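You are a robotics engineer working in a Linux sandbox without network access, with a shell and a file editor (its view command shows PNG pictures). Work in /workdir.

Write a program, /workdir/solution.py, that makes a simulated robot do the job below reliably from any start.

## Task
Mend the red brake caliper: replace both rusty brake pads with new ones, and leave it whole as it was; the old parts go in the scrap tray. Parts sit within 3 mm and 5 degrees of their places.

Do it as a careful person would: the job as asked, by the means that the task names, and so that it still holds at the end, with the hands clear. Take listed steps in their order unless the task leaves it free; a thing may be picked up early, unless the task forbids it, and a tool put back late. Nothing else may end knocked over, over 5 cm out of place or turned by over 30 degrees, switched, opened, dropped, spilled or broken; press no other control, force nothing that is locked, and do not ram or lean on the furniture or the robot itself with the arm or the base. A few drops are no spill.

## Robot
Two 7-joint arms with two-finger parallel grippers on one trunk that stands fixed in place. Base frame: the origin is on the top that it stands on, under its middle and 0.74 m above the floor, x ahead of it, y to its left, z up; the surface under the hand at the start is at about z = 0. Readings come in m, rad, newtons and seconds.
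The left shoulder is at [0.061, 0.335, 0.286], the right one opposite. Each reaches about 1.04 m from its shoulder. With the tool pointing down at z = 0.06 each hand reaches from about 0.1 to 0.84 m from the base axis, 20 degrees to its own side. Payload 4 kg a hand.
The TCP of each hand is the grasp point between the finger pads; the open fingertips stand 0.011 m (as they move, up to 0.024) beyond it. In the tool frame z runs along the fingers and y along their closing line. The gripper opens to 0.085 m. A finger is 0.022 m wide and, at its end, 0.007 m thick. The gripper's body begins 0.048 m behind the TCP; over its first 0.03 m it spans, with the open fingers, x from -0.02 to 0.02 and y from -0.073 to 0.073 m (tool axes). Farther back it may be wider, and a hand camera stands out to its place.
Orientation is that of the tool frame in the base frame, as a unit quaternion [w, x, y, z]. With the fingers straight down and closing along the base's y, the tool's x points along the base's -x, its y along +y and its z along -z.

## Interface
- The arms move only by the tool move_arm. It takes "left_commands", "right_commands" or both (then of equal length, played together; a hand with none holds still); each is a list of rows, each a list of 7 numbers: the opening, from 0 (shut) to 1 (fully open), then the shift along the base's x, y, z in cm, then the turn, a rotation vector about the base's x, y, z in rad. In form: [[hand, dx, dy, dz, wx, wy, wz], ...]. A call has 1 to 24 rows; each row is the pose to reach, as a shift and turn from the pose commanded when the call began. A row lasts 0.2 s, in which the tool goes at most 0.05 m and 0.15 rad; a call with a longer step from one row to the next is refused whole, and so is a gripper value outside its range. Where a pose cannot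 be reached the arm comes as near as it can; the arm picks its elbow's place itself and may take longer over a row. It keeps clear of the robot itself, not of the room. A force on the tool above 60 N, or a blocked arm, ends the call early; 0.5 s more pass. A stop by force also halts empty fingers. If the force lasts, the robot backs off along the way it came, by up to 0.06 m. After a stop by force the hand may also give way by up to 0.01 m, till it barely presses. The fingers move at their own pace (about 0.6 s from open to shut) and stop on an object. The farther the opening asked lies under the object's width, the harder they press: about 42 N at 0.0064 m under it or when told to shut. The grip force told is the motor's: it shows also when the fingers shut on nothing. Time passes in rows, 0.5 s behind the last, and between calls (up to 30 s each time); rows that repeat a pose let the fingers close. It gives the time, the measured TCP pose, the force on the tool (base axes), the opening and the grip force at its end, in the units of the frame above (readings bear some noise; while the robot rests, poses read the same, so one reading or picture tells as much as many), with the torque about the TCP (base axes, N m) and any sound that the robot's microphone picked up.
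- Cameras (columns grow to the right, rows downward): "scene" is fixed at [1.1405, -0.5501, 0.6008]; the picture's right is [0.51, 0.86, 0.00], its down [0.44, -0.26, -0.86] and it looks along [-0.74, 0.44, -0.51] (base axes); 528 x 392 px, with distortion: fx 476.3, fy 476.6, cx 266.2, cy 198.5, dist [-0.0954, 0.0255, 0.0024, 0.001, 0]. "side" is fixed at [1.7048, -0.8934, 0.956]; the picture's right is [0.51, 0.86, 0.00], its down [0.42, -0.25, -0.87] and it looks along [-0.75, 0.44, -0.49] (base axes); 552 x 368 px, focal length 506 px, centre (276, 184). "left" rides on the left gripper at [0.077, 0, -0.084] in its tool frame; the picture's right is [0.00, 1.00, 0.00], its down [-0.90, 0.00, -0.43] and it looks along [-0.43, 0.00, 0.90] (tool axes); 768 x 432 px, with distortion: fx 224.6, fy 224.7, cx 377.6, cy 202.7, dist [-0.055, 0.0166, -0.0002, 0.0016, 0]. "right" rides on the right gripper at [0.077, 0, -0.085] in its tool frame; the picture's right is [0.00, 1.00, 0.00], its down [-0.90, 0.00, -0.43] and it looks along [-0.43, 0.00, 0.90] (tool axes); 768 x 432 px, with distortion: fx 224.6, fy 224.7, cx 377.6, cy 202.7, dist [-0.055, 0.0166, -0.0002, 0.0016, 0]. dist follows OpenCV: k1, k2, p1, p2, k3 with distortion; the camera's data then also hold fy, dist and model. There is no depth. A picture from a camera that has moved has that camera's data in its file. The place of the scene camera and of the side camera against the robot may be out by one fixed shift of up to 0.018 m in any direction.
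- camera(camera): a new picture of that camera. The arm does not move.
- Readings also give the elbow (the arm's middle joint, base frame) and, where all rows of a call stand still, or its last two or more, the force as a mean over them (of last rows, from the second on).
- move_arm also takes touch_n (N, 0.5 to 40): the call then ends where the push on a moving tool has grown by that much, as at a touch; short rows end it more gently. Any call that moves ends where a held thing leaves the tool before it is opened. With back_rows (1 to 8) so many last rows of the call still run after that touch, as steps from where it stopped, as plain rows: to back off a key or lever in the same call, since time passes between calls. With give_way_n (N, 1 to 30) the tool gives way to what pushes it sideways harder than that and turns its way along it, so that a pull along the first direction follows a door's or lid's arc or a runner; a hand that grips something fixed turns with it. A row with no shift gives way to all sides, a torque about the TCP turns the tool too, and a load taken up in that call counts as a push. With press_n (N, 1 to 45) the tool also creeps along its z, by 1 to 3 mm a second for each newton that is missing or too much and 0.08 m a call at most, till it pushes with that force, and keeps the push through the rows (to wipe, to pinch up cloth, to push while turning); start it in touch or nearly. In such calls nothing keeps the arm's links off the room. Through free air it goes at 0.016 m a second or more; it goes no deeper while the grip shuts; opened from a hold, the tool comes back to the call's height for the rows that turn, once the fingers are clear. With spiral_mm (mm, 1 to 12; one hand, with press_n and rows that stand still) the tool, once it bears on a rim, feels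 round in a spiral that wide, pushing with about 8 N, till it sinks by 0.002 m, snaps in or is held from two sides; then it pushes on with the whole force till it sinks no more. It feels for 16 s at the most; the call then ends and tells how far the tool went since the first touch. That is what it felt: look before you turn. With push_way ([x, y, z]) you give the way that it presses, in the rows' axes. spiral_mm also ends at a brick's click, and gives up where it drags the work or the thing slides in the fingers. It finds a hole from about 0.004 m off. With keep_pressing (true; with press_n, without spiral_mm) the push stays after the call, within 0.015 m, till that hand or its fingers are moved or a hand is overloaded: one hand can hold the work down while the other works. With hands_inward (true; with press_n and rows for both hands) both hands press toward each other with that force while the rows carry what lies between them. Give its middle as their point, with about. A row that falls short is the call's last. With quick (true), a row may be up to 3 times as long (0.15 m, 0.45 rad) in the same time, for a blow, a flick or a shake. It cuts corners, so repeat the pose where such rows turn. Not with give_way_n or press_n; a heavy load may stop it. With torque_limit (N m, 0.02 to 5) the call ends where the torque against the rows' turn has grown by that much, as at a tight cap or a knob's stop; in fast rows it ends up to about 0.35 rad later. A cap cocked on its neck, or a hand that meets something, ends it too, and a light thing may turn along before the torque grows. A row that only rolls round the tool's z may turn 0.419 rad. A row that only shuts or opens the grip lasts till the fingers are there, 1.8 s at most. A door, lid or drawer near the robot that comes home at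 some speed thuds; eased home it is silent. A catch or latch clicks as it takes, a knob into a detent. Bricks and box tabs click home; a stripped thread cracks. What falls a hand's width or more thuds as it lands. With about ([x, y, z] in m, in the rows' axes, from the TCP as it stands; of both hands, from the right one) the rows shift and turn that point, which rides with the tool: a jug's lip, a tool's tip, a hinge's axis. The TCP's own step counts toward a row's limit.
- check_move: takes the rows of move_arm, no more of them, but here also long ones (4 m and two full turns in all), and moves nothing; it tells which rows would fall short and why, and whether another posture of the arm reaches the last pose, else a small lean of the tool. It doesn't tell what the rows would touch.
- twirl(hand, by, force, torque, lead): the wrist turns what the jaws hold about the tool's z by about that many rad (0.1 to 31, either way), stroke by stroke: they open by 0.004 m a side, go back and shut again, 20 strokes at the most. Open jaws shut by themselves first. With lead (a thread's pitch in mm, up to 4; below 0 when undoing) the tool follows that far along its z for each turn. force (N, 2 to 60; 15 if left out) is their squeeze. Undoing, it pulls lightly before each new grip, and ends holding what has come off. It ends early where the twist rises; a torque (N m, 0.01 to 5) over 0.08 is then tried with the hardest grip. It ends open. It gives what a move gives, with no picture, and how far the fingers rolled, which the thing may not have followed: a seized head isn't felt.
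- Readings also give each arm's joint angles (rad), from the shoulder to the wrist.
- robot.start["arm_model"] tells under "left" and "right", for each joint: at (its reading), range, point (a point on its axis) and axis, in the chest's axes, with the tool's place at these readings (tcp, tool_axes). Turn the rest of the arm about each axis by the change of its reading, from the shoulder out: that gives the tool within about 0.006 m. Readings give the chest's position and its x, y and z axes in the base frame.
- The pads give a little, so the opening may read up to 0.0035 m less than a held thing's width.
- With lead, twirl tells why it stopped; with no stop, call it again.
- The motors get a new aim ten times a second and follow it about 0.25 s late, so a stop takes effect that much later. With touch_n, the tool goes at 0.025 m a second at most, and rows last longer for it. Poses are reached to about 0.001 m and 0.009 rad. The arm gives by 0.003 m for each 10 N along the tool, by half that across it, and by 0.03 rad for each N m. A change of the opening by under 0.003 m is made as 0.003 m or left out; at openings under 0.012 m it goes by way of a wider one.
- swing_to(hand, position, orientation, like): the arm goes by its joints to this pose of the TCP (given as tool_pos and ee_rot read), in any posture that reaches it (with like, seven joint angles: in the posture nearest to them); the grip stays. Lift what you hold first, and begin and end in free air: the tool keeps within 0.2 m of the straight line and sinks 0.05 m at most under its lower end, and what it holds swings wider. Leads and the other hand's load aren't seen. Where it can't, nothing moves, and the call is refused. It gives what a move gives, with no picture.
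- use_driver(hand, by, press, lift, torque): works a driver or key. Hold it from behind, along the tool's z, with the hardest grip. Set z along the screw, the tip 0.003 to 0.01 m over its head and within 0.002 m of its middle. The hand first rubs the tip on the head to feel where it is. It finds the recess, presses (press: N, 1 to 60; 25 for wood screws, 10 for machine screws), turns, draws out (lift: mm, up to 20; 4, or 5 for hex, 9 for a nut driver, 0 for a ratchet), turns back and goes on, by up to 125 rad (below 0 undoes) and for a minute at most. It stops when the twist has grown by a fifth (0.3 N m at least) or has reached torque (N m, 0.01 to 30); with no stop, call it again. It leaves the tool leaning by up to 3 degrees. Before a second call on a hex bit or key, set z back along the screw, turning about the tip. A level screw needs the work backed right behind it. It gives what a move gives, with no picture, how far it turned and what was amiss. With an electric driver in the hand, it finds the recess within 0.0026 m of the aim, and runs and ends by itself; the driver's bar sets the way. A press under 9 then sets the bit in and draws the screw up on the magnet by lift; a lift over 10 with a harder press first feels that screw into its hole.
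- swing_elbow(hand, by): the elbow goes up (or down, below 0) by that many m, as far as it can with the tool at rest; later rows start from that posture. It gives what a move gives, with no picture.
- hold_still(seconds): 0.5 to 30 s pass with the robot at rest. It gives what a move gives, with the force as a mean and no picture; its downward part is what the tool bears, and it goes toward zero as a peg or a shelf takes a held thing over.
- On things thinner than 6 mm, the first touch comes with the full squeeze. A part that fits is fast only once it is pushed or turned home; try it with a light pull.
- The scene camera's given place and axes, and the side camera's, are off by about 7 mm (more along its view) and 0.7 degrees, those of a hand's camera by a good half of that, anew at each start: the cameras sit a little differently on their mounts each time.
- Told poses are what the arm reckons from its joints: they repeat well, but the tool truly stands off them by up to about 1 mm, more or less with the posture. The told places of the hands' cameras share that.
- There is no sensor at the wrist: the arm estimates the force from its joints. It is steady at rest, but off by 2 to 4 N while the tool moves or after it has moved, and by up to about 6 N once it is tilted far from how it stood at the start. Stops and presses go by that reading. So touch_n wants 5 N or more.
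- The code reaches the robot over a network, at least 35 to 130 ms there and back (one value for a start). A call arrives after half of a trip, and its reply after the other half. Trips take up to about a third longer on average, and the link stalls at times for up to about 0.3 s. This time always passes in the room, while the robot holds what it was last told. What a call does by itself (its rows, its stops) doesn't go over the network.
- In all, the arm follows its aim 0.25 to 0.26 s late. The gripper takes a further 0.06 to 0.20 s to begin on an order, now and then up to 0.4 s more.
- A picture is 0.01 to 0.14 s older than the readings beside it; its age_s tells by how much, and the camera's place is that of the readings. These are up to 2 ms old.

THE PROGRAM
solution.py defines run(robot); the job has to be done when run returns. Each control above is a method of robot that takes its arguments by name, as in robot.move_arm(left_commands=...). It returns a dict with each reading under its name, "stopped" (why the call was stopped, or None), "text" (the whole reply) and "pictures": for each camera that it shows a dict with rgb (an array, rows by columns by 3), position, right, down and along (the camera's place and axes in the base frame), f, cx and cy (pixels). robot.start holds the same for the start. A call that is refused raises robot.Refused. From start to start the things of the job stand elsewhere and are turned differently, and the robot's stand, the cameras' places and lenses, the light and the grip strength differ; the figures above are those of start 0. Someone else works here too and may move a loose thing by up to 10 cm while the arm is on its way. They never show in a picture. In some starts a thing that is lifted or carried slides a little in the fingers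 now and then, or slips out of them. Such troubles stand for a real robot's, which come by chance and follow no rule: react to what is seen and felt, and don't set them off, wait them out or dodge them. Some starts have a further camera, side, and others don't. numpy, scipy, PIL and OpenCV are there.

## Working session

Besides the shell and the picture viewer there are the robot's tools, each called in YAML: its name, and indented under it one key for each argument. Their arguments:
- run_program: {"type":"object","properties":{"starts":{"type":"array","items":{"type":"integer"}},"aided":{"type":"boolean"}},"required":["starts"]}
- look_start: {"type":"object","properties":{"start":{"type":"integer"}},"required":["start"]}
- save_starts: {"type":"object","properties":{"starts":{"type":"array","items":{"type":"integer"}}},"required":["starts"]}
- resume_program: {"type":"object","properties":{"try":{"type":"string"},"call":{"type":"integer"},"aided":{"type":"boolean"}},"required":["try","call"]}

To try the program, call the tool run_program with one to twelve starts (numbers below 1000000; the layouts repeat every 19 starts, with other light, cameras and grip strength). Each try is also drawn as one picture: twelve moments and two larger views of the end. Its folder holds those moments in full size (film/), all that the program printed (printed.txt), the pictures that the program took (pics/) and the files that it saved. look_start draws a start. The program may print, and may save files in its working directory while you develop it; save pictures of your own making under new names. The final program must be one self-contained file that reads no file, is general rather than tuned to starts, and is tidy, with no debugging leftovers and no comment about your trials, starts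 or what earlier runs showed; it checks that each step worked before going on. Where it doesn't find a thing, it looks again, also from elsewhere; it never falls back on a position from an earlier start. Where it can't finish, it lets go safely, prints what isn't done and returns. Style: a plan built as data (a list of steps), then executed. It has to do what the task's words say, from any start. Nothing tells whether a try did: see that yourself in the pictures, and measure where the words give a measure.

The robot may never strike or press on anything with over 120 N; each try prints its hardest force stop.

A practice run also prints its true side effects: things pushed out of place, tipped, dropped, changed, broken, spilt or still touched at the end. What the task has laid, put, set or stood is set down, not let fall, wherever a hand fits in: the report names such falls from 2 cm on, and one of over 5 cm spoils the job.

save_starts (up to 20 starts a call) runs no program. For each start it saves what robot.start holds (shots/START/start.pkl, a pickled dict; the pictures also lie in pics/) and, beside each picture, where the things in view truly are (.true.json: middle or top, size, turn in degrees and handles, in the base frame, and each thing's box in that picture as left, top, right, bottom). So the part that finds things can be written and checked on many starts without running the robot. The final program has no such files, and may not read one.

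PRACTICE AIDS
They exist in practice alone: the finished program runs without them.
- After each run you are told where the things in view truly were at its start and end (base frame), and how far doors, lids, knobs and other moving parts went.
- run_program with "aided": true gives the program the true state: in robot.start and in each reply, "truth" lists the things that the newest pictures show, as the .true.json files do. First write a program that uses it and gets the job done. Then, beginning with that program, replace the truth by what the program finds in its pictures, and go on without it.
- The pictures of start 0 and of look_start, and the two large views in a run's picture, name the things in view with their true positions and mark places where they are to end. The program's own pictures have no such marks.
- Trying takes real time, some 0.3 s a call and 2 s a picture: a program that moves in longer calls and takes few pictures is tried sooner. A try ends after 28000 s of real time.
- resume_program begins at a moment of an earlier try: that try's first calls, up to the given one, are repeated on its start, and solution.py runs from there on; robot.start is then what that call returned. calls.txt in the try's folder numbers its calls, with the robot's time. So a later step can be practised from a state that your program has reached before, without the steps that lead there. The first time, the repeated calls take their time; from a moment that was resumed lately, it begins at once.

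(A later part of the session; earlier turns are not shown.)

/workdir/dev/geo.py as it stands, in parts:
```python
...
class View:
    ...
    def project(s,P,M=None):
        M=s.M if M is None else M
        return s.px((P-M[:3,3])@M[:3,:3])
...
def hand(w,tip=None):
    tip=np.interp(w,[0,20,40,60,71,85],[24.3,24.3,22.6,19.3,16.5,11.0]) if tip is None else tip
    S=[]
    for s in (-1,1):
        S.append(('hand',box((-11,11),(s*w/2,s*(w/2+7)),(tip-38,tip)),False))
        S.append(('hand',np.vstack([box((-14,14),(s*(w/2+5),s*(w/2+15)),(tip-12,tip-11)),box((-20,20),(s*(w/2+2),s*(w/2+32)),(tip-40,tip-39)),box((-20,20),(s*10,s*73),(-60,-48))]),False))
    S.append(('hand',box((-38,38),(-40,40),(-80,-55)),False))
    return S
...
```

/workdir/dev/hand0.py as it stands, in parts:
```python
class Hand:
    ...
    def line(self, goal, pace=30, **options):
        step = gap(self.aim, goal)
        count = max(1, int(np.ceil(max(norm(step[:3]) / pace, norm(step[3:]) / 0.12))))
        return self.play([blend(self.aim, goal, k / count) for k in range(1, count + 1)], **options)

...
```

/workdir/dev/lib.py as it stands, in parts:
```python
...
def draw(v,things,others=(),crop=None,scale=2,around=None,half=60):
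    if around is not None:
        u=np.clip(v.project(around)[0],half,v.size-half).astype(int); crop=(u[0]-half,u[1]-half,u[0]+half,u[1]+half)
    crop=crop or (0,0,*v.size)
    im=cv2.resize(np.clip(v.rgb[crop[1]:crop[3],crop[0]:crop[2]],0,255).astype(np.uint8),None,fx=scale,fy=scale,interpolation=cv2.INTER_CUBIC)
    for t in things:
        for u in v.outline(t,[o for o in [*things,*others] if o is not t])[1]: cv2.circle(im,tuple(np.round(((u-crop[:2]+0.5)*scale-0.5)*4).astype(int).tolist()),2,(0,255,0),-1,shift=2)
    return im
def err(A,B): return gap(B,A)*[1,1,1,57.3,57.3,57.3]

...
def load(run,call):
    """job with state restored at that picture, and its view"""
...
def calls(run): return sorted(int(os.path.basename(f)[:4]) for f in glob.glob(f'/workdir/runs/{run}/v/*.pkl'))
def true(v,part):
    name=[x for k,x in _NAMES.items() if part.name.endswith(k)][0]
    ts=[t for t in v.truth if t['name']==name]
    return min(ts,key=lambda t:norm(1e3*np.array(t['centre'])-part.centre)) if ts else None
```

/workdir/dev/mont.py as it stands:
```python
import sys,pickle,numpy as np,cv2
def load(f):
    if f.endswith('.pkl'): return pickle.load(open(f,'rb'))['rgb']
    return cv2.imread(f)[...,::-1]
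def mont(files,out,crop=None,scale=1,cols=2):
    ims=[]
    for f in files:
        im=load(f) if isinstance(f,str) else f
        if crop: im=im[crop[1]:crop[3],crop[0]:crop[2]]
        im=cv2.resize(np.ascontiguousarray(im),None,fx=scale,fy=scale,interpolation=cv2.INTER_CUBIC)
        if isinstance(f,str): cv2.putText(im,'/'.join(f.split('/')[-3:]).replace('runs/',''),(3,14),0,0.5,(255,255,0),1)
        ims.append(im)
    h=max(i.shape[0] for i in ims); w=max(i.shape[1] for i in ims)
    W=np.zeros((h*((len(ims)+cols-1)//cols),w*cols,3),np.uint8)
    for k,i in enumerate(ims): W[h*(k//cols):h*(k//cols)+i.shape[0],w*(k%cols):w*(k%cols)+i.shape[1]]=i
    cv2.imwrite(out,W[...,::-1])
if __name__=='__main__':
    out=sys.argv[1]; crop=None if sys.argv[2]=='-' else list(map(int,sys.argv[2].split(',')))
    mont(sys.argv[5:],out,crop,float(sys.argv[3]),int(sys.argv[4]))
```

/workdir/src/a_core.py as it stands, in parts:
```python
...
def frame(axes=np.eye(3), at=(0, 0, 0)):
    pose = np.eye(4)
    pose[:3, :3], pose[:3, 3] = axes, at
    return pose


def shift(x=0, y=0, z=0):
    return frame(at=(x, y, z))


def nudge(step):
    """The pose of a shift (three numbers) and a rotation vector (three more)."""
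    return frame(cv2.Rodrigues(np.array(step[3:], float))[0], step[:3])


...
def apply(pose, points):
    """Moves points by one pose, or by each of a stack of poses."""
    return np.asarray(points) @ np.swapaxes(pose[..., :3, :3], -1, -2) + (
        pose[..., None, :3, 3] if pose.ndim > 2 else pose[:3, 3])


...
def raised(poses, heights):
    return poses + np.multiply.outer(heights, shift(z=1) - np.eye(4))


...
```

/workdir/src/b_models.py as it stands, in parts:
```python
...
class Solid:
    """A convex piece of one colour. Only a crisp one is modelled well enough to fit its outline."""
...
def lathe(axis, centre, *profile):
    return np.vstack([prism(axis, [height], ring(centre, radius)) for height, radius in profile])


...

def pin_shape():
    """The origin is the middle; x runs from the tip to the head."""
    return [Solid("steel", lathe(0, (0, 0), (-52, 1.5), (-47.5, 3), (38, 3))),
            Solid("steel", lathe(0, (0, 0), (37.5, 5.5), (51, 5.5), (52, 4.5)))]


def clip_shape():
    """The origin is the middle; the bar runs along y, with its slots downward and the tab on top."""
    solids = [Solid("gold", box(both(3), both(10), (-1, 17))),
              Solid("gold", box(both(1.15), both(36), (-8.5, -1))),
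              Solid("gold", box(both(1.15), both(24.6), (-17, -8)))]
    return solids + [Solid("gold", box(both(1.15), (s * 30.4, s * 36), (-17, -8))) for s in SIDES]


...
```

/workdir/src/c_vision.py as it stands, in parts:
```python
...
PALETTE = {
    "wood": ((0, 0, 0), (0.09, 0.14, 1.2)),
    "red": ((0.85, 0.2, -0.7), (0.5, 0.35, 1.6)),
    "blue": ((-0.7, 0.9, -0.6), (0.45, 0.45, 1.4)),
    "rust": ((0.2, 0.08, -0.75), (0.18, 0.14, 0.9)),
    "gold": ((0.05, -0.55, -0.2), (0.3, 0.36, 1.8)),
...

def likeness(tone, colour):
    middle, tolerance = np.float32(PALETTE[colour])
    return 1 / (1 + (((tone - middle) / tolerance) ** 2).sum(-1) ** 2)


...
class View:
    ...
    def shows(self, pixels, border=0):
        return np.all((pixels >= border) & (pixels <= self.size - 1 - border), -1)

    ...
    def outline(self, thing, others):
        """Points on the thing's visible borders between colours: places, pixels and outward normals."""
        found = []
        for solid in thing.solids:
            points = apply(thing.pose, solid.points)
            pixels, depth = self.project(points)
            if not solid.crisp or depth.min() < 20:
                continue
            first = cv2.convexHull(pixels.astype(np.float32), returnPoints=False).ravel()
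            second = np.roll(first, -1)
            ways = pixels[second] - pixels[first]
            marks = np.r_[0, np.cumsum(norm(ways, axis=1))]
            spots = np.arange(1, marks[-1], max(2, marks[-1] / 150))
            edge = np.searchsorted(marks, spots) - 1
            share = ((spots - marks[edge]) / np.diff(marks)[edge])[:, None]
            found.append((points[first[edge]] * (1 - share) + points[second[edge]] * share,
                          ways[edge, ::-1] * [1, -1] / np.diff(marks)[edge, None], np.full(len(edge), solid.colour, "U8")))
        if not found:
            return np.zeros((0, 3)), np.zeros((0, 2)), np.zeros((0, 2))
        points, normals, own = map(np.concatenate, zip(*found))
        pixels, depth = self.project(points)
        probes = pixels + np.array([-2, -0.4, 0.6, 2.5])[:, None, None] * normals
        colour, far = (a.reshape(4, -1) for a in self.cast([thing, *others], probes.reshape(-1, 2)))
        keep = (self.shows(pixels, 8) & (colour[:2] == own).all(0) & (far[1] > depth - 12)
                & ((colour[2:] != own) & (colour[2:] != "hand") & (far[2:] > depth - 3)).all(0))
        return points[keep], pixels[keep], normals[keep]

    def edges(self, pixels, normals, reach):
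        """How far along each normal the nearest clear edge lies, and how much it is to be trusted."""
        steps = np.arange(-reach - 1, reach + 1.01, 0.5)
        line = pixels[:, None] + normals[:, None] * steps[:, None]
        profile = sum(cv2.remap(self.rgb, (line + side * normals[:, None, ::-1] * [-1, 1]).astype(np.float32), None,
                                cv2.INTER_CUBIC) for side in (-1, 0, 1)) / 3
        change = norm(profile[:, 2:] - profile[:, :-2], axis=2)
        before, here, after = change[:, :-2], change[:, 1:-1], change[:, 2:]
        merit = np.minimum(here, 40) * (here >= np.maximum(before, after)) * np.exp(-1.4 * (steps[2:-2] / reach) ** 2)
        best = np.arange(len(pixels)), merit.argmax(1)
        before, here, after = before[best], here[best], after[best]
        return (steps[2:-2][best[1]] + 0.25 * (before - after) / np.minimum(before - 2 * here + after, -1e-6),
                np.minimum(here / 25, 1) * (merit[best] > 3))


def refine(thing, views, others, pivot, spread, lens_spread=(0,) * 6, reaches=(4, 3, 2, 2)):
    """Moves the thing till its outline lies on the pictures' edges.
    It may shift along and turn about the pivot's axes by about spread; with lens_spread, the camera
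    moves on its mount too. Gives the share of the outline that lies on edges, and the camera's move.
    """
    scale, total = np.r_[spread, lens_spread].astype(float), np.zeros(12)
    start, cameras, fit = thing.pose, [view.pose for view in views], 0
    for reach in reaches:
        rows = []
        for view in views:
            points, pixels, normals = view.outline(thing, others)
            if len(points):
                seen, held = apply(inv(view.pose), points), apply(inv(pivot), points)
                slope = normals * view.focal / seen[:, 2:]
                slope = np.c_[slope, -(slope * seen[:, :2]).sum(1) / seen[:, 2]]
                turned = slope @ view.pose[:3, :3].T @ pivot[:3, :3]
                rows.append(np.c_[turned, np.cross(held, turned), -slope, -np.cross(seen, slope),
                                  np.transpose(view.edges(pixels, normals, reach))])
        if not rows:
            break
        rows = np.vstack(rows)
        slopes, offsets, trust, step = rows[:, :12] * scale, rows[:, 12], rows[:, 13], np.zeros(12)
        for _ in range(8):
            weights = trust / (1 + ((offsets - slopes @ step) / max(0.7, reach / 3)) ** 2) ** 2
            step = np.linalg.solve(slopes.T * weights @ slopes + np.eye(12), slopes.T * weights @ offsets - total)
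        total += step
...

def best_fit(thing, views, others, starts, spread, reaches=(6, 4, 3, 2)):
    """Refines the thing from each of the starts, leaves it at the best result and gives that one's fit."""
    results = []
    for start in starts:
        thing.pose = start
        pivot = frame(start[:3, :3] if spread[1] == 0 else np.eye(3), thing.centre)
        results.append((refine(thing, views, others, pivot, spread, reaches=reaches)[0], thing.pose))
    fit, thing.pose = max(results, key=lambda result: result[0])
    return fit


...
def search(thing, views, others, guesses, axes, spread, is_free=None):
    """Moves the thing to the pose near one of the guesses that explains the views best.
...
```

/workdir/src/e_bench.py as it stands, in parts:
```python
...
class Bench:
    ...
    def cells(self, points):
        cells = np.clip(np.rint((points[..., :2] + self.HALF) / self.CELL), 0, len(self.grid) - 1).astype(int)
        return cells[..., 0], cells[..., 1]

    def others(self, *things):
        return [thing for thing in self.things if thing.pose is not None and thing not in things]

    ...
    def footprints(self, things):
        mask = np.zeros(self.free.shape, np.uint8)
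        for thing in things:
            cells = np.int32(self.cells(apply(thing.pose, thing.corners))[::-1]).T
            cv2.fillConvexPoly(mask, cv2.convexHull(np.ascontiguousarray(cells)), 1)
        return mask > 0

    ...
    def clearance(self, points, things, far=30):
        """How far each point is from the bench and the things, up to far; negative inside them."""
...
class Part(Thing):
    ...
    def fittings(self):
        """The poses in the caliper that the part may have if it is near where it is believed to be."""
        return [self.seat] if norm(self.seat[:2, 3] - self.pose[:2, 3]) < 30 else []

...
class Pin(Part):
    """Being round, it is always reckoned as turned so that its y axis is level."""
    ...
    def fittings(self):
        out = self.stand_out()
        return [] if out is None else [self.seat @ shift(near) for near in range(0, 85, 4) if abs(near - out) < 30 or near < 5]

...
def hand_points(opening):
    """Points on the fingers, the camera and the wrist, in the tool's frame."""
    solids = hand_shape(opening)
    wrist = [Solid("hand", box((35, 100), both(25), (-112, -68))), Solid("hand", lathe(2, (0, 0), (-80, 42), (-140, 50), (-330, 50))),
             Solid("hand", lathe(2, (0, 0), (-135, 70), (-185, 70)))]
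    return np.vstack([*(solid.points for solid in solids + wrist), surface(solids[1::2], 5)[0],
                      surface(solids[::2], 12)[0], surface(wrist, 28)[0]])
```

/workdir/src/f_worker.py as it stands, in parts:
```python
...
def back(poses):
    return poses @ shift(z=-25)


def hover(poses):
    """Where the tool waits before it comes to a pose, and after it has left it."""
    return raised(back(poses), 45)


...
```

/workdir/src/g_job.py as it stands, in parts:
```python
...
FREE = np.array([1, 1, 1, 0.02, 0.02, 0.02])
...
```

View /workdir/pics/a.png

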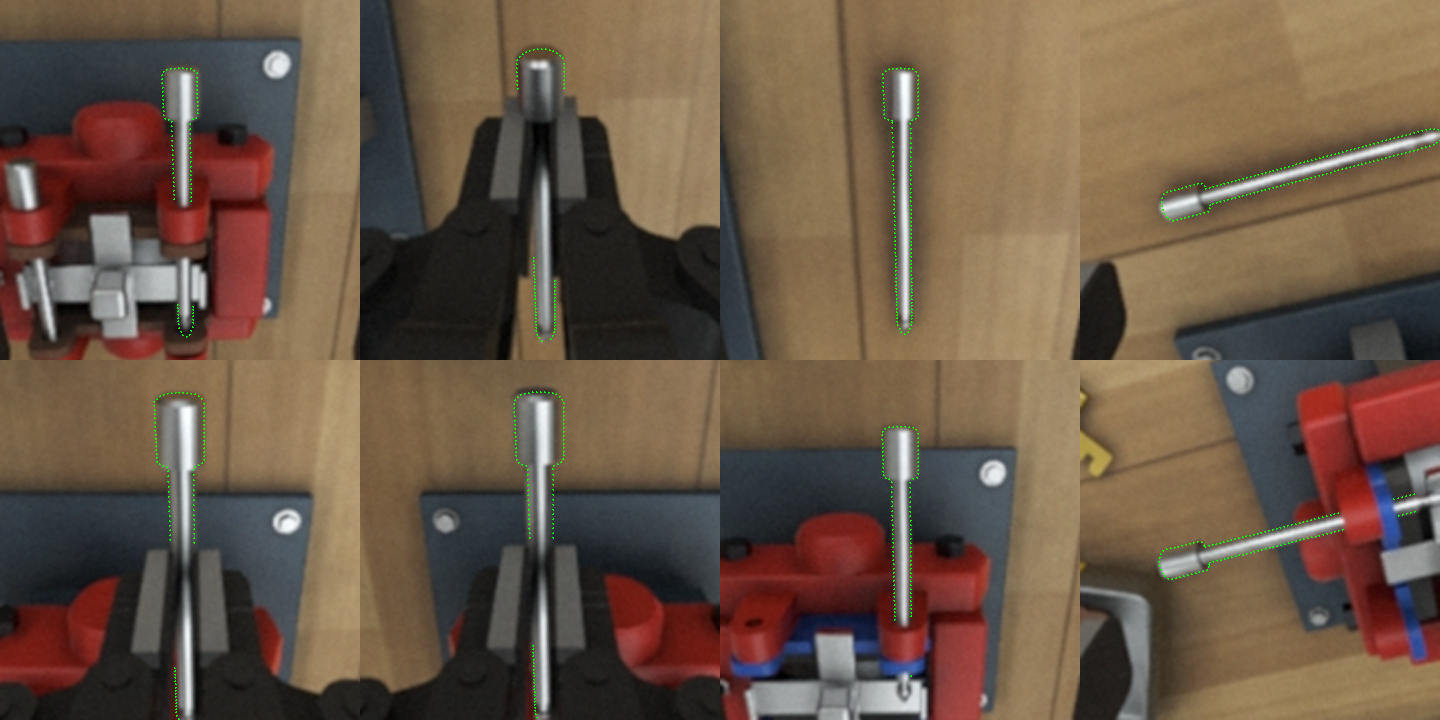

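```bash
cd /workdir && python3 - <<'EOF'
import re
s=open('src/b_models.py').read()
old=s[s.index('def pin_shape'):s.index('def clip_shape')]
new='''def pin_shape():
    """The origin is the middle and x runs to the head. The flanks mirror the bench, so only a core shows."""
    solids = []
    for radius, profile in (3, ((-52, 1.5), (-47.5, 3), (38, 3))), (5.5, ((37.5, 5.5), (51, 5.5), (52, 4.5))):
        whole = lathe(0, (0, 0), *profile)
        solids += [Solid("steel", whole * (1, 0.7, 0.7) + (0, 0, 0.3 * radius)),
                   Solid("wood", whole * (1, 0.1, 0.5) - (0, 0, 0.5 * radius), crisp=False)]
    return solids


'''
open('src/b_models.py','w').write(s.replace(old,new))
EOF
python3 - <<'EOF'
exec(open('/workdir/dev/lib.py').read())
run='023_start0'
ims=[]
rng=np.random.default_rng(1)
for c,name in [(113,'first pin'),(192,'second pin'),(419,'first pin'),(452,'first pin'),(496,'second pin'),(511,'second pin'),(574,'second pin'),(615,'second pin')]:
    job,v=load(run,c); p=job.parts[name]; t=true(v,p); w=job.worker
    T=shift(*(1e3*np.array(t['centre'])-p.centre))@p.pose
    pivot=w.hand.pose@shift(z=15); out=[]
    for k in range(5):
        d=rng.normal(size=6)*[2.5,0,2.5,0,0.04,0]*(k>0)
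        p.pose=pivot@nudge(d)@inv(pivot)@T
        fit=refine(p,[v],job.bench.others(p),pivot,np.array([3, 0.3, 3, 0.005, 0.05, 0.005]),reaches=(8,6,4,3,2))[0]
        e=apply(inv(T)@p.pose,[(0,0,0),(-52,0,0)])-[(0,0,0),(-52,0,0)]
        out.append(f"{fit:.2f} {e[0,0]:5.1f} {e[0,2]:5.1f} {e[1,2]:5.1f}")
        if k==0: ims.append(draw(v,[p],job.bench.others(p),around=apply(p.pose,(15,0,0)),half=100,scale=2))
    print(c,' | '.join(out))
from PIL import Image
Image.fromarray(np.vstack([np.hstack(ims[k:k+4]) for k in (0,4)])).save('pics/a.png')
for cs,name in [((86,88),'first pin'),((121,123),'first pin'),((165,167),'second pin'),((200,202),'second pin'),((456,458),'first pin'),((479,481),'first pin'),((524,526),'second pin'),((619,621),'second pin'),((641,643),'second pin')]:
    vs=[load(run,c)[1] for c in cs]; job=load(run,cs[1])[0]; p=job.parts[name]; t=true(vs[1],p); P0=p.pose
    f=best_fit(p,vs,job.bench.others(p),[P0],2*FREE); e=p.centre-1e3*np.array(t['centre']); p.pose=P0
    f2=best_fit(p,vs,job.bench.others(p),p.fittings(),(2,0,0,0,0,0),(3,2,2)) if p.fittings() else 0
    print(cs,round(f,2),e,round(f2,2),p.centre-1e3*np.array(t['centre']))
EOF
```

```text
113 0.85  -0.9  -1.9  -4.9 | 0.89  -1.6  -2.6  -5.3 | 0.84  -0.9  -1.9  -4.9 | 0.86  -2.7  -2.3  -6.2 | 0.83  -7.7  -4.3  -8.8
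192 0.74  -2.8  -0.2  -1.2 | 0.69  -3.8  -1.1  -1.0 | 0.80  -2.7  -1.4  -3.8 | 0.63   2.1  -0.9  -2.4 | 0.58   0.6  -1.0   1.0
419 0.86  -1.2  -0.7  -0.3 | 0.80  -0.6   0.9   0.1 | 0.85  -1.4  -1.1  -0.4 | 0.87  -1.6  -1.4  -0.3 | 0.79   1.2   1.3   1.6
452 0.82  -0.0   1.8   2.1 | 0.78   0.7   5.8   6.7 | 0.83  -0.5   0.5   1.5 | 0.74   4.1   4.5   3.8 | 0.83   0.2   2.9   3.1
496 0.79  -0.2  -0.4   0.3 | 0.74  -1.2   1.5   2.6 | 0.81  -0.2  -0.6   0.0 | 0.74   0.1   1.8   3.5 | 0.79  -0.0  -0.1   0.1
511 0.81  -0.6   0.3   1.7 | 0.59  -1.8   4.9   4.5 | 0.36  -0.3  -6.1 -12.0 | 0.82  -0.7   0.0   1.6 | 0.74  -1.3   1.7   1.5
574 0.80  -0.8  -0.6   0.4 | 0.77  -0.3   3.2   7.0 | 0.77   1.8  -1.2  -3.2 | 0.73   0.6  -3.1  -1.7 | 0.73  -1.8   2.6   6.1
615 0.70  -0.1   3.0   1.1 | 0.63  -0.2   3.7   2.7 | 0.58  -0.2   3.5   2.6 | 0.54  -0.8   2.1   2.2 | 0.66   0.5   5.2   3.1
(86, 88) 0.81 [-0.35 -0.1  -1.12] 0.47 [-0.45 -0.4  -0.  ]
(121, 123) 0.59 [0.17 0.17 0.52] 0 [ 0.26 -0.03  3.1 ]
(165, 167) 0.66 [6.8  0.63 0.6 ] 0.65 [ 0.45  0.6  -0.  ]
(200, 202) 0.9 [ 0.07 -0.01 -0.17] 0 [1.26 0.79 2.72]
(456, 458) 0.82 [-0.36  0.29  0.57] 0.69 [-0.29 -0.34  1.  ]
(479, 481) 0.8 [-0.39  0.82 -0.87] 0.32 [-0.36 -0.47 -0.  ]
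(524, 526) 0.49 [ 0.06  0.7  -2.88] 0 [-2.88  0.46 -2.14]
(619, 621) 0.82 [-0.47  0.89 -0.74] 0.73 [ 0.81  0.67 -1.  ]
(641, 643) 0.89 [-0.26  0.59 -0.21] 0.77 [-0.27  0.53 -0.  ]
```

View /workdir/pics/a.png

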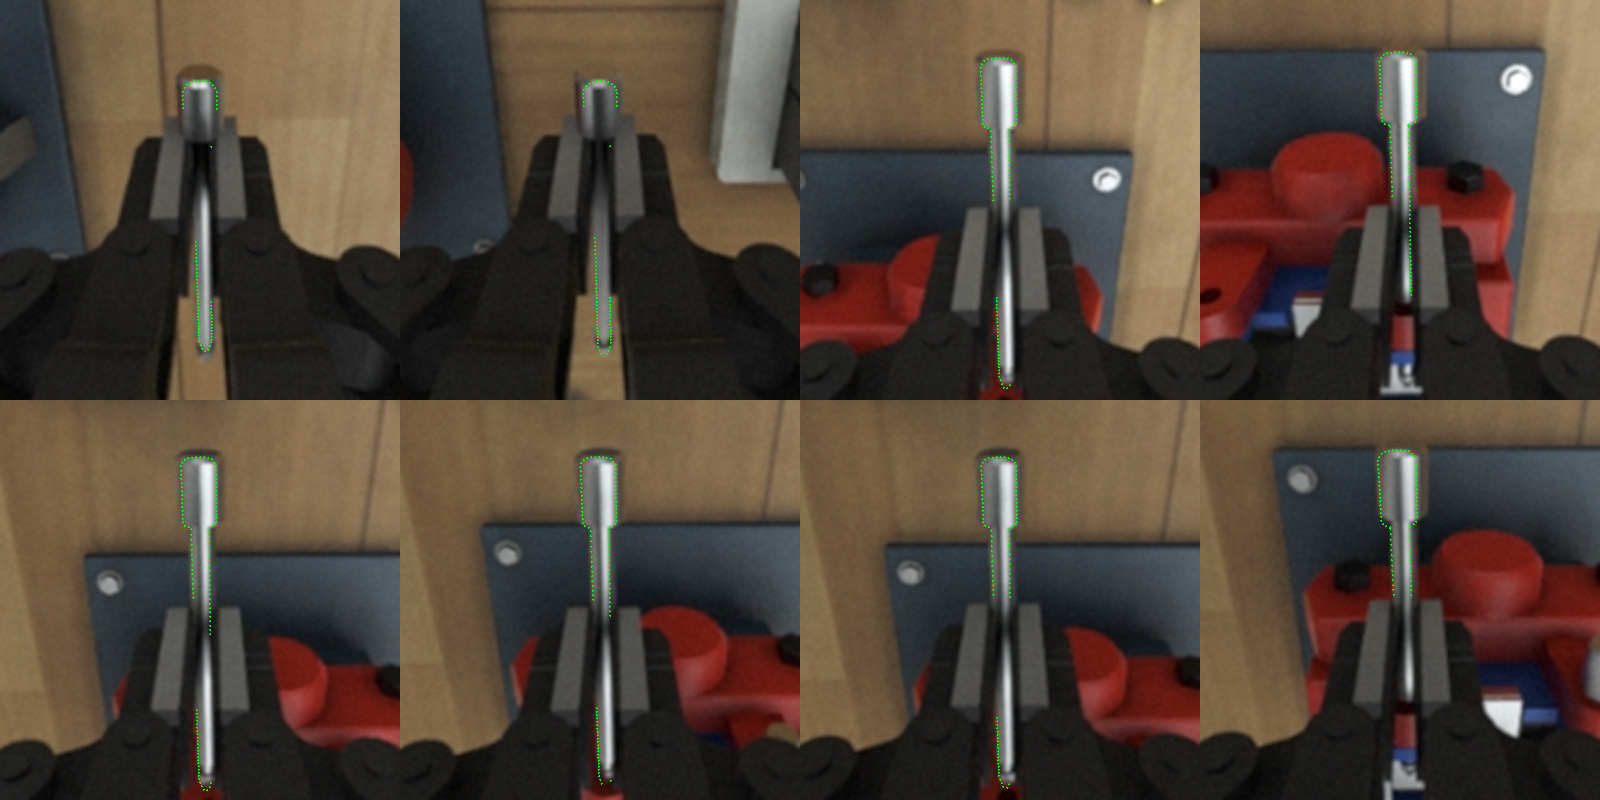

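```bash
cd /workdir && sed -i 's/whole \* (1, 0.7, 0.7) + (0, 0, 0.3 \* radius)/whole * (1, 0.7, 0.45) + (0, 0, 0.5 * radius)/; s/((37.5, 5.5), (51, 5.5), (52, 4.5))/((37.5, 5.5), (51.5, 5.5))/; s/whole \* (1, 0.1, 0.5) - (0, 0, 0.5 \* radius)/whole * (1, 0.1, 0.5) - (0, 0, 0.5 * radius)/' src/b_models.py && cat > dev/e20.py <<'EOF'
exec(open('/workdir/dev/lib.py').read())
run='023_start0'
rng=np.random.default_rng(1)
for c,name in [(113,'first pin'),(192,'second pin'),(419,'first pin'),(452,'first pin'),(496,'second pin'),(511,'second pin'),(574,'second pin'),(615,'second pin')]:
    job,v=load(run,c); p=job.parts[name]; t=true(v,p); w=job.worker
    T=shift(*(1e3*np.array(t['centre'])-p.centre))@p.pose; out=[]
    for d in (0,-3,3,-8,8,15):
        f=best_fit(p,[v],job.bench.others(p),[T@shift(d+x) for x in range(-20,21,4)],(2,0,0,0,0,0),(4,3,2))
        out.append(f"{f:.2f} {(inv(T)@p.pose)[0,3]:5.1f}")
    print(c,' | '.join(out))
for cs,name in [((86,88),'first pin'),((121,123),'first pin'),((165,167),'second pin'),((200,202),'second pin'),((456,458),'first pin'),((479,481),'first pin'),((524,526),'second pin'),((619,621),'second pin'),((641,643),'second pin')]:
    vs=[load(run,c)[1] for c in cs]; job=load(run,cs[1])[0]; p=job.parts[name]; t=true(vs[1],p); P0=p.pose
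    f=best_fit(p,vs,job.bench.others(p),[P0],2*FREE); e=p.centre-1e3*np.array(t['centre']); p.pose=P0
    f2=best_fit(p,vs,job.bench.others(p),p.fittings(),(2,0,0,0,0,0),(3,2,2)) if p.fittings() else 0
    print(cs,round(f,2),e,round(f2,2),p.centre-1e3*np.array(t['centre']))
EOF
python3 dev/e20.py; python3 -c "
exec(open('/workdir/dev/lib.py').read())
p=Pin('p'); print(p.middle,p.rests[0], p.corners.min(0),p.corners.max(0))"
```

```text
113 0.76  -0.4 | 0.76  -0.3 | 0.77  -0.4 | 0.76  -0.4 | 0.76  -0.4 | 0.77  -0.4
192 0.65  -4.0 | 0.63 -18.7 | 0.66  -4.0 | 0.65  -4.0 | 0.65  -4.0 | 0.66  -4.0
419 0.84  -0.3 | 0.81   1.6 | 0.84  -1.1 | 0.84  -0.3 | 0.84  -0.3 | 0.84  -1.1
452 0.23   8.5 | 0.24   9.2 | 0.24  10.7 | 0.23   8.5 | 0.23   8.5 | 0.24  10.7
496 0.37  15.8 | 0.37  17.1 | 0.39  23.9 | 0.34   7.9 | 0.40  29.5 | 0.45  34.7
511 0.35   2.3 | 0.26   0.4 | 0.35   2.3 | 0.35   2.3 | 0.35   2.3 | 0.35   2.3
574 0.29   6.9 | 0.27  13.0 | 0.32   2.3 | 0.29   6.9 | 0.30  27.6 | 0.35  32.1
615 0.46   4.4 | 0.46  -1.8 | 0.45  -0.5 | 0.46   4.4 | 0.46   4.4 | 0.45  -0.5
(86, 88) 0.83 [-0.24 -0.13 -1.68] 0.47 [-0.53 -0.4  -0.14]
(121, 123) 0.53 [0.42 0.22 5.04] 0 [ 0.01 -0.03  2.96]
(165, 167) 0.79 [0.28 0.67 0.06] 0.68 [ 0.07  0.6  -0.14]
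(200, 202) 0.92 [ 0.12 -0.08 -1.19] 0 [1.26 1.04 2.58]
(456, 458) 0.83 [-0.19  0.27 -0.31] 0.68 [-0.11 -0.34  0.86]
(479, 481) 0.87 [-0.6   0.73 -1.11] 0.46 [-0.52 -0.47 -0.14]
(524, 526) 0.54 [ 0.74  0.64 -2.01] 0 [-3.13  0.46 -2.28]
(619, 621) 0.8 [-0.75  0.88 -1.61] 0.78 [ 1.21  0.67 -1.14]
(641, 643) 0.81 [-0.34  0.6  -0.55] 0.63 [ 0.07  0.53 -0.14]
[-0.25  0.   -0.14] [[ 1.    0.   -0.03  0.25]
 [ 0.    1.    0.    0.  ]
 [ 0.03  0.    1.    4.43]
 [ 0.    0.    0.    1.  ]] [-52.    -3.85  -5.5 ] [51.5   3.85  5.22]
```

```bash
cd /workdir && python3 - <<'EOF'
s=open('src/c_vision.py').read()
s=s.replace('''def likeness(tone, colour):
    middle, tolerance = np.float32(PALETTE[colour])
    return 1 / (1 + (((tone - middle) / tolerance) ** 2).sum(-1) ** 2)
''','''def likeness(tone, colour):
    middle, tolerance = np.float32(PALETTE[colour])
    return 1 / (1 + (((tone - middle) / tolerance) ** 2).sum(-1) ** 2)
''')
s=s.replace('''"""Points on the thing's visible borders between colours: places, pixels and outward normals."""''','''"""Points on the thing's visible borders: their places, pixels, outward normals and colours."""''')
s=s.replace('''            return np.zeros((0, 3)), np.zeros((0, 2)), np.zeros((0, 2))
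''','''            return (), (), (), ()
''')
s=s.replace("return points[keep], pixels[keep], normals[keep]","return points[keep], pixels[keep], normals[keep], own[keep]")
s=s.replace('''    def edges(self, pixels, normals, reach):
        """How far along each normal the nearest clear edge lies, and how much it is to be trusted."""''','''    def edges(self, pixels, normals, colours, reach):
        """How far along each normal the nearest edge lies that has the colour inside, and how clear it is."""''')
s=s.replace('''        before, here, after = change[:, :-2], change[:, 1:-1], change[:, 2:]
        merit = np.minimum(here, 40) * (here >= np.maximum(before, after)) * np.exp(-1.4 * (steps[2:-2] / reach) ** 2)
''','''        before, here, after = change[:, :-2], change[:, 1:-1], change[:, 2:]
        tone = cv2.remap(self.tones, line.astype(np.float32), None, cv2.INTER_LINEAR)
        own = sum(likeness(tone, colour) * (colours == colour)[:, None] for colour in set(colours))
        merit = (np.minimum(here, 40) * (here >= np.maximum(before, after)) * (own[:, :-4] > own[:, 4:] - 0.1)
                 * np.exp(-1.4 * (steps[2:-2] / reach) ** 2))
''')
s=s.replace("points, pixels, normals = view.outline(thing, others)","points, pixels, normals, colours = view.outline(thing, others)")
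s=s.replace("view.edges(pixels, normals, reach)","view.edges(pixels, normals, colours, reach)")
s=s.replace('''def best_fit(thing, views, others, starts, spread, reaches=(6, 4, 3, 2)):
    """Refines the thing from each of the starts, leaves it at the best result and gives that one's fit."""
    results = []
    for start in starts:
        thing.pose = start
        pivot = frame(start[:3, :3] if spread[1] == 0 else np.eye(3), thing.centre)
        results.append((refine(thing, views, others, pivot, spread, reaches=reaches)[0], thing.pose))
''','''def best_fit(thing, views, others, starts, spread, axes=np.eye(3), reaches=(6, 4, 3, 2)):
    """Refines the thing from each of the starts, leaves it at the best result and gives that one's fit."""
    results = []
    for start in starts:
        thing.pose = start
        results.append((refine(thing, views, others, frame(axes, thing.centre), spread, reaches=reaches)[0], thing.pose))
''')
open('src/c_vision.py','w').write(s)
EOF
cat > dev/e20.py <<'EOF'
exec(open('/workdir/dev/lib.py').read())
run='023_start0'
rng=np.random.default_rng(1)
for c,name in [(113,'first pin'),(192,'second pin'),(419,'first pin'),(452,'first pin'),(496,'second pin'),(511,'second pin'),(574,'second pin'),(615,'second pin')]:
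    job,v=load(run,c); p=job.parts[name]; t=true(v,p); w=job.worker
    T=shift(*(1e3*np.array(t['centre'])-p.centre))@p.pose; out=[]; o=job.bench.others(p)
    for d in (0,-3,8,15):
        g=search(p,[v],o,[T@shift(d+x) for x in range(-20,21,2)],T[:3,:3],(1,0.5,0,0,0,0.005)); x=(inv(T)@p.pose)[0,3]
        f=best_fit(p,[v],o,[p.pose],(2,0.5,0,0,0,0.005),T[:3,:3],(4,3,2))
        out.append(f"{g[0]:.2f} {x:5.1f} {f:.2f} {(inv(T)@p.pose)[0,3]:5.1f}")
    print(c,' | '.join(out))
for cs,name in [((86,88),'first pin'),((121,123),'first pin'),((165,167),'second pin'),((200,202),'second pin'),((456,458),'first pin'),((479,481),'first pin'),((524,526),'second pin'),((619,621),'second pin'),((641,643),'second pin')]:
    vs=[load(run,c)[1] for c in cs]; job=load(run,cs[1])[0]; p=job.parts[name]; t=true(vs[1],p); P0=p.pose; o=job.bench.others(p)
    f=best_fit(p,vs,o,[P0],2*FREE); e=p.centre-1e3*np.array(t['centre']); p.pose=P0
    out=''
    if p.fittings():
        g=search(p,vs,o,p.fittings(),p.seat[:3,:3],(1,0.4,0.4,0,0.003,0.003)); e1=p.centre-1e3*np.array(t['centre'])
        f2=best_fit(p,vs,o,[p.pose],(2,0.5,0.5,0,0.003,0.003),p.seat[:3,:3],(3,2,2)); out=f"{np.array(g)} {e1} {f2:.2f} {p.centre-1e3*np.array(t['centre'])}"
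    print(cs,round(f,2),e,out)
EOF
python3 dev/e20.py
```

```text
113 0.31   0.8 0.59  -0.3 | 0.32   0.8 0.64  -0.3 | 0.32   0.3 0.63  -0.3 | 0.32   0.2 0.65  -0.3
192 0.29  -0.4 0.67  -1.9 | 0.29  -1.8 0.68  -1.9 | 0.29  -1.2 0.70  -1.9 | 0.29  -1.4 0.69  -1.9
419 0.39  -0.2 0.82  -0.3 | 0.40   0.1 0.82  -0.3 | 0.41  -0.6 0.83  -0.3 | 0.38  -0.2 0.82  -0.3
452 0.37   0.5 0.60   0.3 | 0.38   0.2 0.61   0.3 | 0.37  -0.2 0.85  -0.7 | 0.37   0.5 0.77   0.2
496 0.39   1.1 0.76   0.7 | 0.39   0.6 0.76   0.7 | 0.40   1.1 0.73   0.7 | 0.39   0.4 0.76   0.7
511 0.40  -0.3 0.77   0.3 | 0.40   0.7 0.56   0.4 | 0.40   1.0 0.76   0.4 | 0.40   0.7 0.56   0.4
574 0.39   0.6 0.70   0.3 | 0.39   1.1 0.36   0.4 | 0.39   1.2 0.68   0.3 | 0.39   1.1 0.36   0.4
615 0.35  -0.3 0.61  -0.6 | 0.35  -0.5 0.64  -0.6 | 0.35  -0.3 0.61  -0.6 | 0.36  -0.4 0.87  -0.5
(86, 88) 0.83 [-0.24 -0.12 -1.67] [0.24 0.73] [ 0.18 -0.5  -1.74] 0.75 [ 0.02  0.2  -1.34]
(121, 123) 0.52 [ 0.63  0.06 -0.57] 
(165, 167) 0.69 [2.89 0.69 0.2 ] [0.23 0.72] [ 1.08  0.15 -0.42] 0.71 [ 0.19  0.58 -0.08]
(200, 202) 0.92 [ 0.12 -0.08 -1.19] 
(456, 458) 0.83 [-0.19  0.27 -0.31] [0.34 0.78] [ 0.35 -0.43 -0.54] 0.80 [-0.12  0.2  -0.28]
(479, 481) 0.87 [-0.6   0.73 -1.11] [0.24 0.79] [-0.4  -0.25 -0.7 ] 0.75 [-0.55  0.5  -0.83]
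(524, 526) 0.54 [ 0.74  0.64 -2.01] 
(619, 621) 0.8 [-0.75  0.88 -1.61] [0.34 0.77] [ 0.25  0.16 -1.51] 0.78 [ 0.09  0.79 -1.4 ]
(641, 643) 0.81 [-0.34  0.6  -0.55] [0.24 0.8 ] [ 0.3  -0.03 -0.94] 0.75 [ 0.02  0.54 -0.83]
```

```bash
cd /workdir && cat > dev/e21.py <<'EOF'
exec(open('/workdir/dev/lib.py').read())
run=sys.argv[1]; ims=[]
for c in calls(run):
    job,v=load(run,c); w=job.worker; p=w.held
    if not p or isinstance(p,Pin): continue
    t=true(v,p); T=1e3*np.array(t['centre']); R=w.hand.pose[:3,:3]; P0=p.pose; o=job.bench.others(p)
    e0=(p.centre-T)@R; pivot=w.hand.pose@shift(z=15)
    f=refine(p,[v],o,pivot,np.array([3, 0.3, 3, 0.005, 0.05, 0.005]),reaches=(8,6,4,3,2))[0]; e1=(p.centre-T)@R; a=err(p.pose,P0)[3:]@R
    moved = np.percentile(norm(v.project(apply(p.pose, p.hull))[0] - v.project(apply(P0, p.hull))[0], axis=1),80)
    if 'new' in p.name: ims.append(draw(v,[p],o,crop=(278,60,478,330),scale=2))
    p.pose=P0
    f2=refine(p,[v],o,pivot,np.array([3, 1, 3, 0.005, 0.01, 0.005]),reaches=(8,6,4,3,2))[0]; e2=(p.centre-T)@R
    print(c,p.name,e0,'|',f'{f:.2f}',e1,a[1].round(1),moved.round(1),'|',f'{f2:.2f}',e2)
from PIL import Image
Image.fromarray(np.hstack(ims[:4])).save('pics/a.png')
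EOF
python3 dev/e21.py 023_start0
```

```text
38 clip [-0.03 -0.31  0.64] | 0.75 [ 1.01 -0.23 -0.06] -1.4 1.0 | 0.72 [ 0.6  -0.32  0.38]
215 spring [-0.83 -0.47  0.55] | 0.80 [-0.74 -0.39  0.96] 1.7 1.1 | 0.73 [-0.64 -0.36  0.87]
243 first old pad [ 0.23 -0.02  0.43] | 0.71 [0.77 0.05 0.91] -0.7 2.0 | 0.71 [0.56 0.04 0.92]
270 second old pad [-0.13  0.04  0.49] | 0.68 [-0.51  0.47  0.21] 2.2 2.7 | 0.67 [0.23 0.51 0.29]
297 first new pad [1.02 0.54 0.08] | 0.76 [0.73 0.06 0.55] 0.5 1.1 | 0.80 [ 0.76 -0.01  0.67]
322 first new pad [ 0.43 -0.13 -0.42] | 0.75 [-0.01 -0.33 -0.13] 0.5 1.0 | 0.75 [-0.02 -0.35 -0.04]
350 second new pad [2.29 0.04 0.3 ] | 0.75 [1.36 0.14 0.37] -0.7 1.7 | 0.75 [1.17 0.15 0.34]
358 second new pad [ 2.48 -0.07 -0.38] | 0.75 [ 0.   -0.01  1.01] -2.7 4.5 | 0.73 [ 1.15  0.03 -1.29]
387 spring [ 0.54 -0.04  0.32] | 0.85 [-0.34  0.09  0.32] 1.7 1.8 | 0.84 [-0.55  0.13  0.71]
658 clip [0.99 0.39 0.64] | 0.67 [ 1.43  0.22 -0.73] -0.0 1.1 | 0.67 [ 1.45  0.19 -0.7 ]
684 clip [-0.07  0.44  0.08] | 0.68 [ 1.06  0.48 -1.11] -0.0 0.9 | 0.69 [ 1.07  0.5  -1.12]
710 clip [ 0.14 -0.39  0.66] | 0.75 [ 0.98  0.03 -0.42] -0.5 1.1 | 0.75 [ 0.95  0.13 -0.39]
736 clip [-0.27  0.34  1.19] | 0.78 [1.06 0.16 0.55] -9.6 1.8 | 0.55 [-2.48 -1.01  3.51]
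```

View /workdir/pics/a.png

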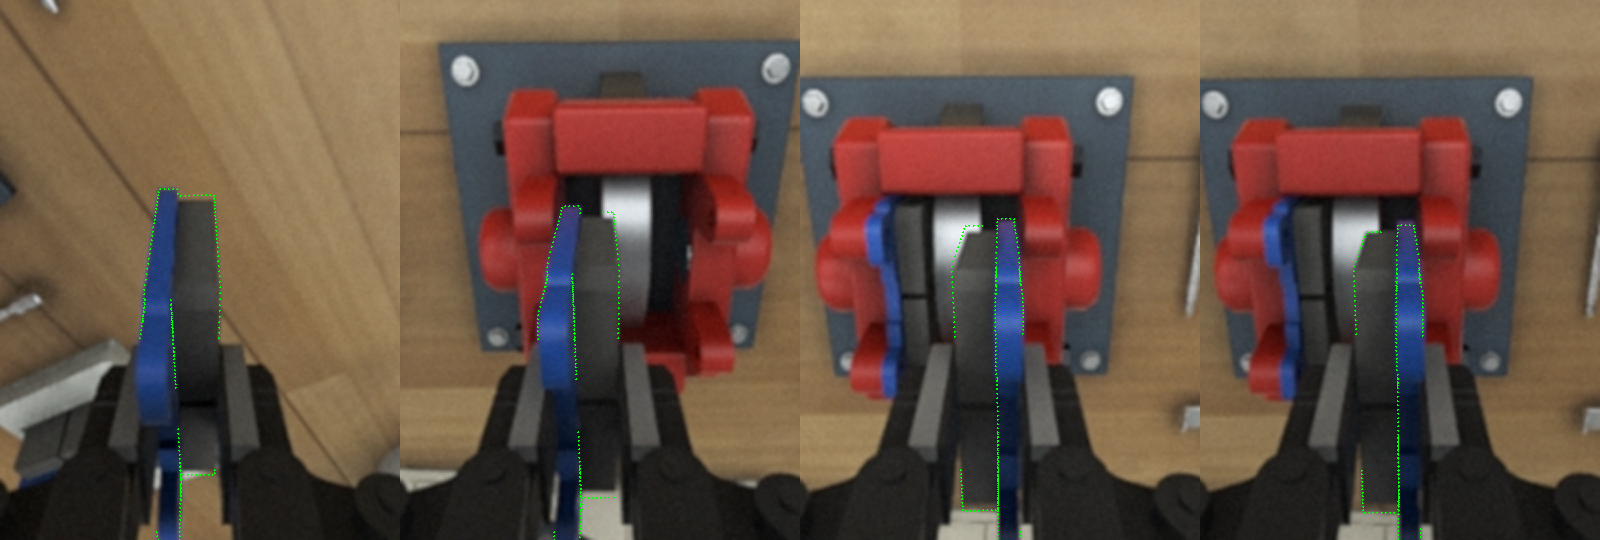

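```bash
cd /workdir && python3 - <<'EOF'
exec(open('/workdir/dev/lib.py').read())
run='023_start0'
for c in (49,643,721):
    job,v=load(run,c); w=job.worker; p=job.parts['clip']
    g=p.grips[0]; tool=raised(p.pose@g.pose,11)
    for T in (tool,back(tool),hover(tool)):
        pts=apply(T,hand_points(34)); r=job.bench.clearance(pts,job.bench.others(p)); k=r.argmin(); print(c,r[k].round(1),hand_points(34)[k],pts[k],job.bench.hills[job.bench.cells(pts[k])])
from PIL import Image
b=job.bench
im=np.stack([b.free*255,b.wood*255,b.footprints(b.others())*255],-1).astype(np.uint8)[200:420,110:330][::-1,::-1]
Image.fromarray(cv2.resize(im,None,fx=3,fy=3,interpolation=0)).save('pics/a.png')
EOF
```

```text
49 10.8 [-16.79 -73.   -59.31] [ 530.14 -199.15   47.89] 0.0
49 7.6 [-20. -73. -48.] [ 518.49 -205.91   51.92] 0.0
49 21.6 [-20. -73. -48.] [ 518.49 -205.91   96.92] 0.0
643 2.5 [-11.   -24.    23.11] [ 619.13 -204.56    2.45] 0.0
643 -3.4 [ -19.13   46.19 -330.  ] [ 370.74 -435.08  184.46] 187.87599
643 19.0 [-20.   -71.29 -53.42] [ 515.53 -211.46   90.42] 0.0
721 2.5 [-11.    24.    23.11] [ 643.81 -245.31    2.46] 0.0
721 7.3 [-20. -73. -48.] [ 519.31 -205.68   43.14] 0.0
721 19.2 [-20.   -71.29 -53.42] [ 516.11 -209.53   90.83] 0.0
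```

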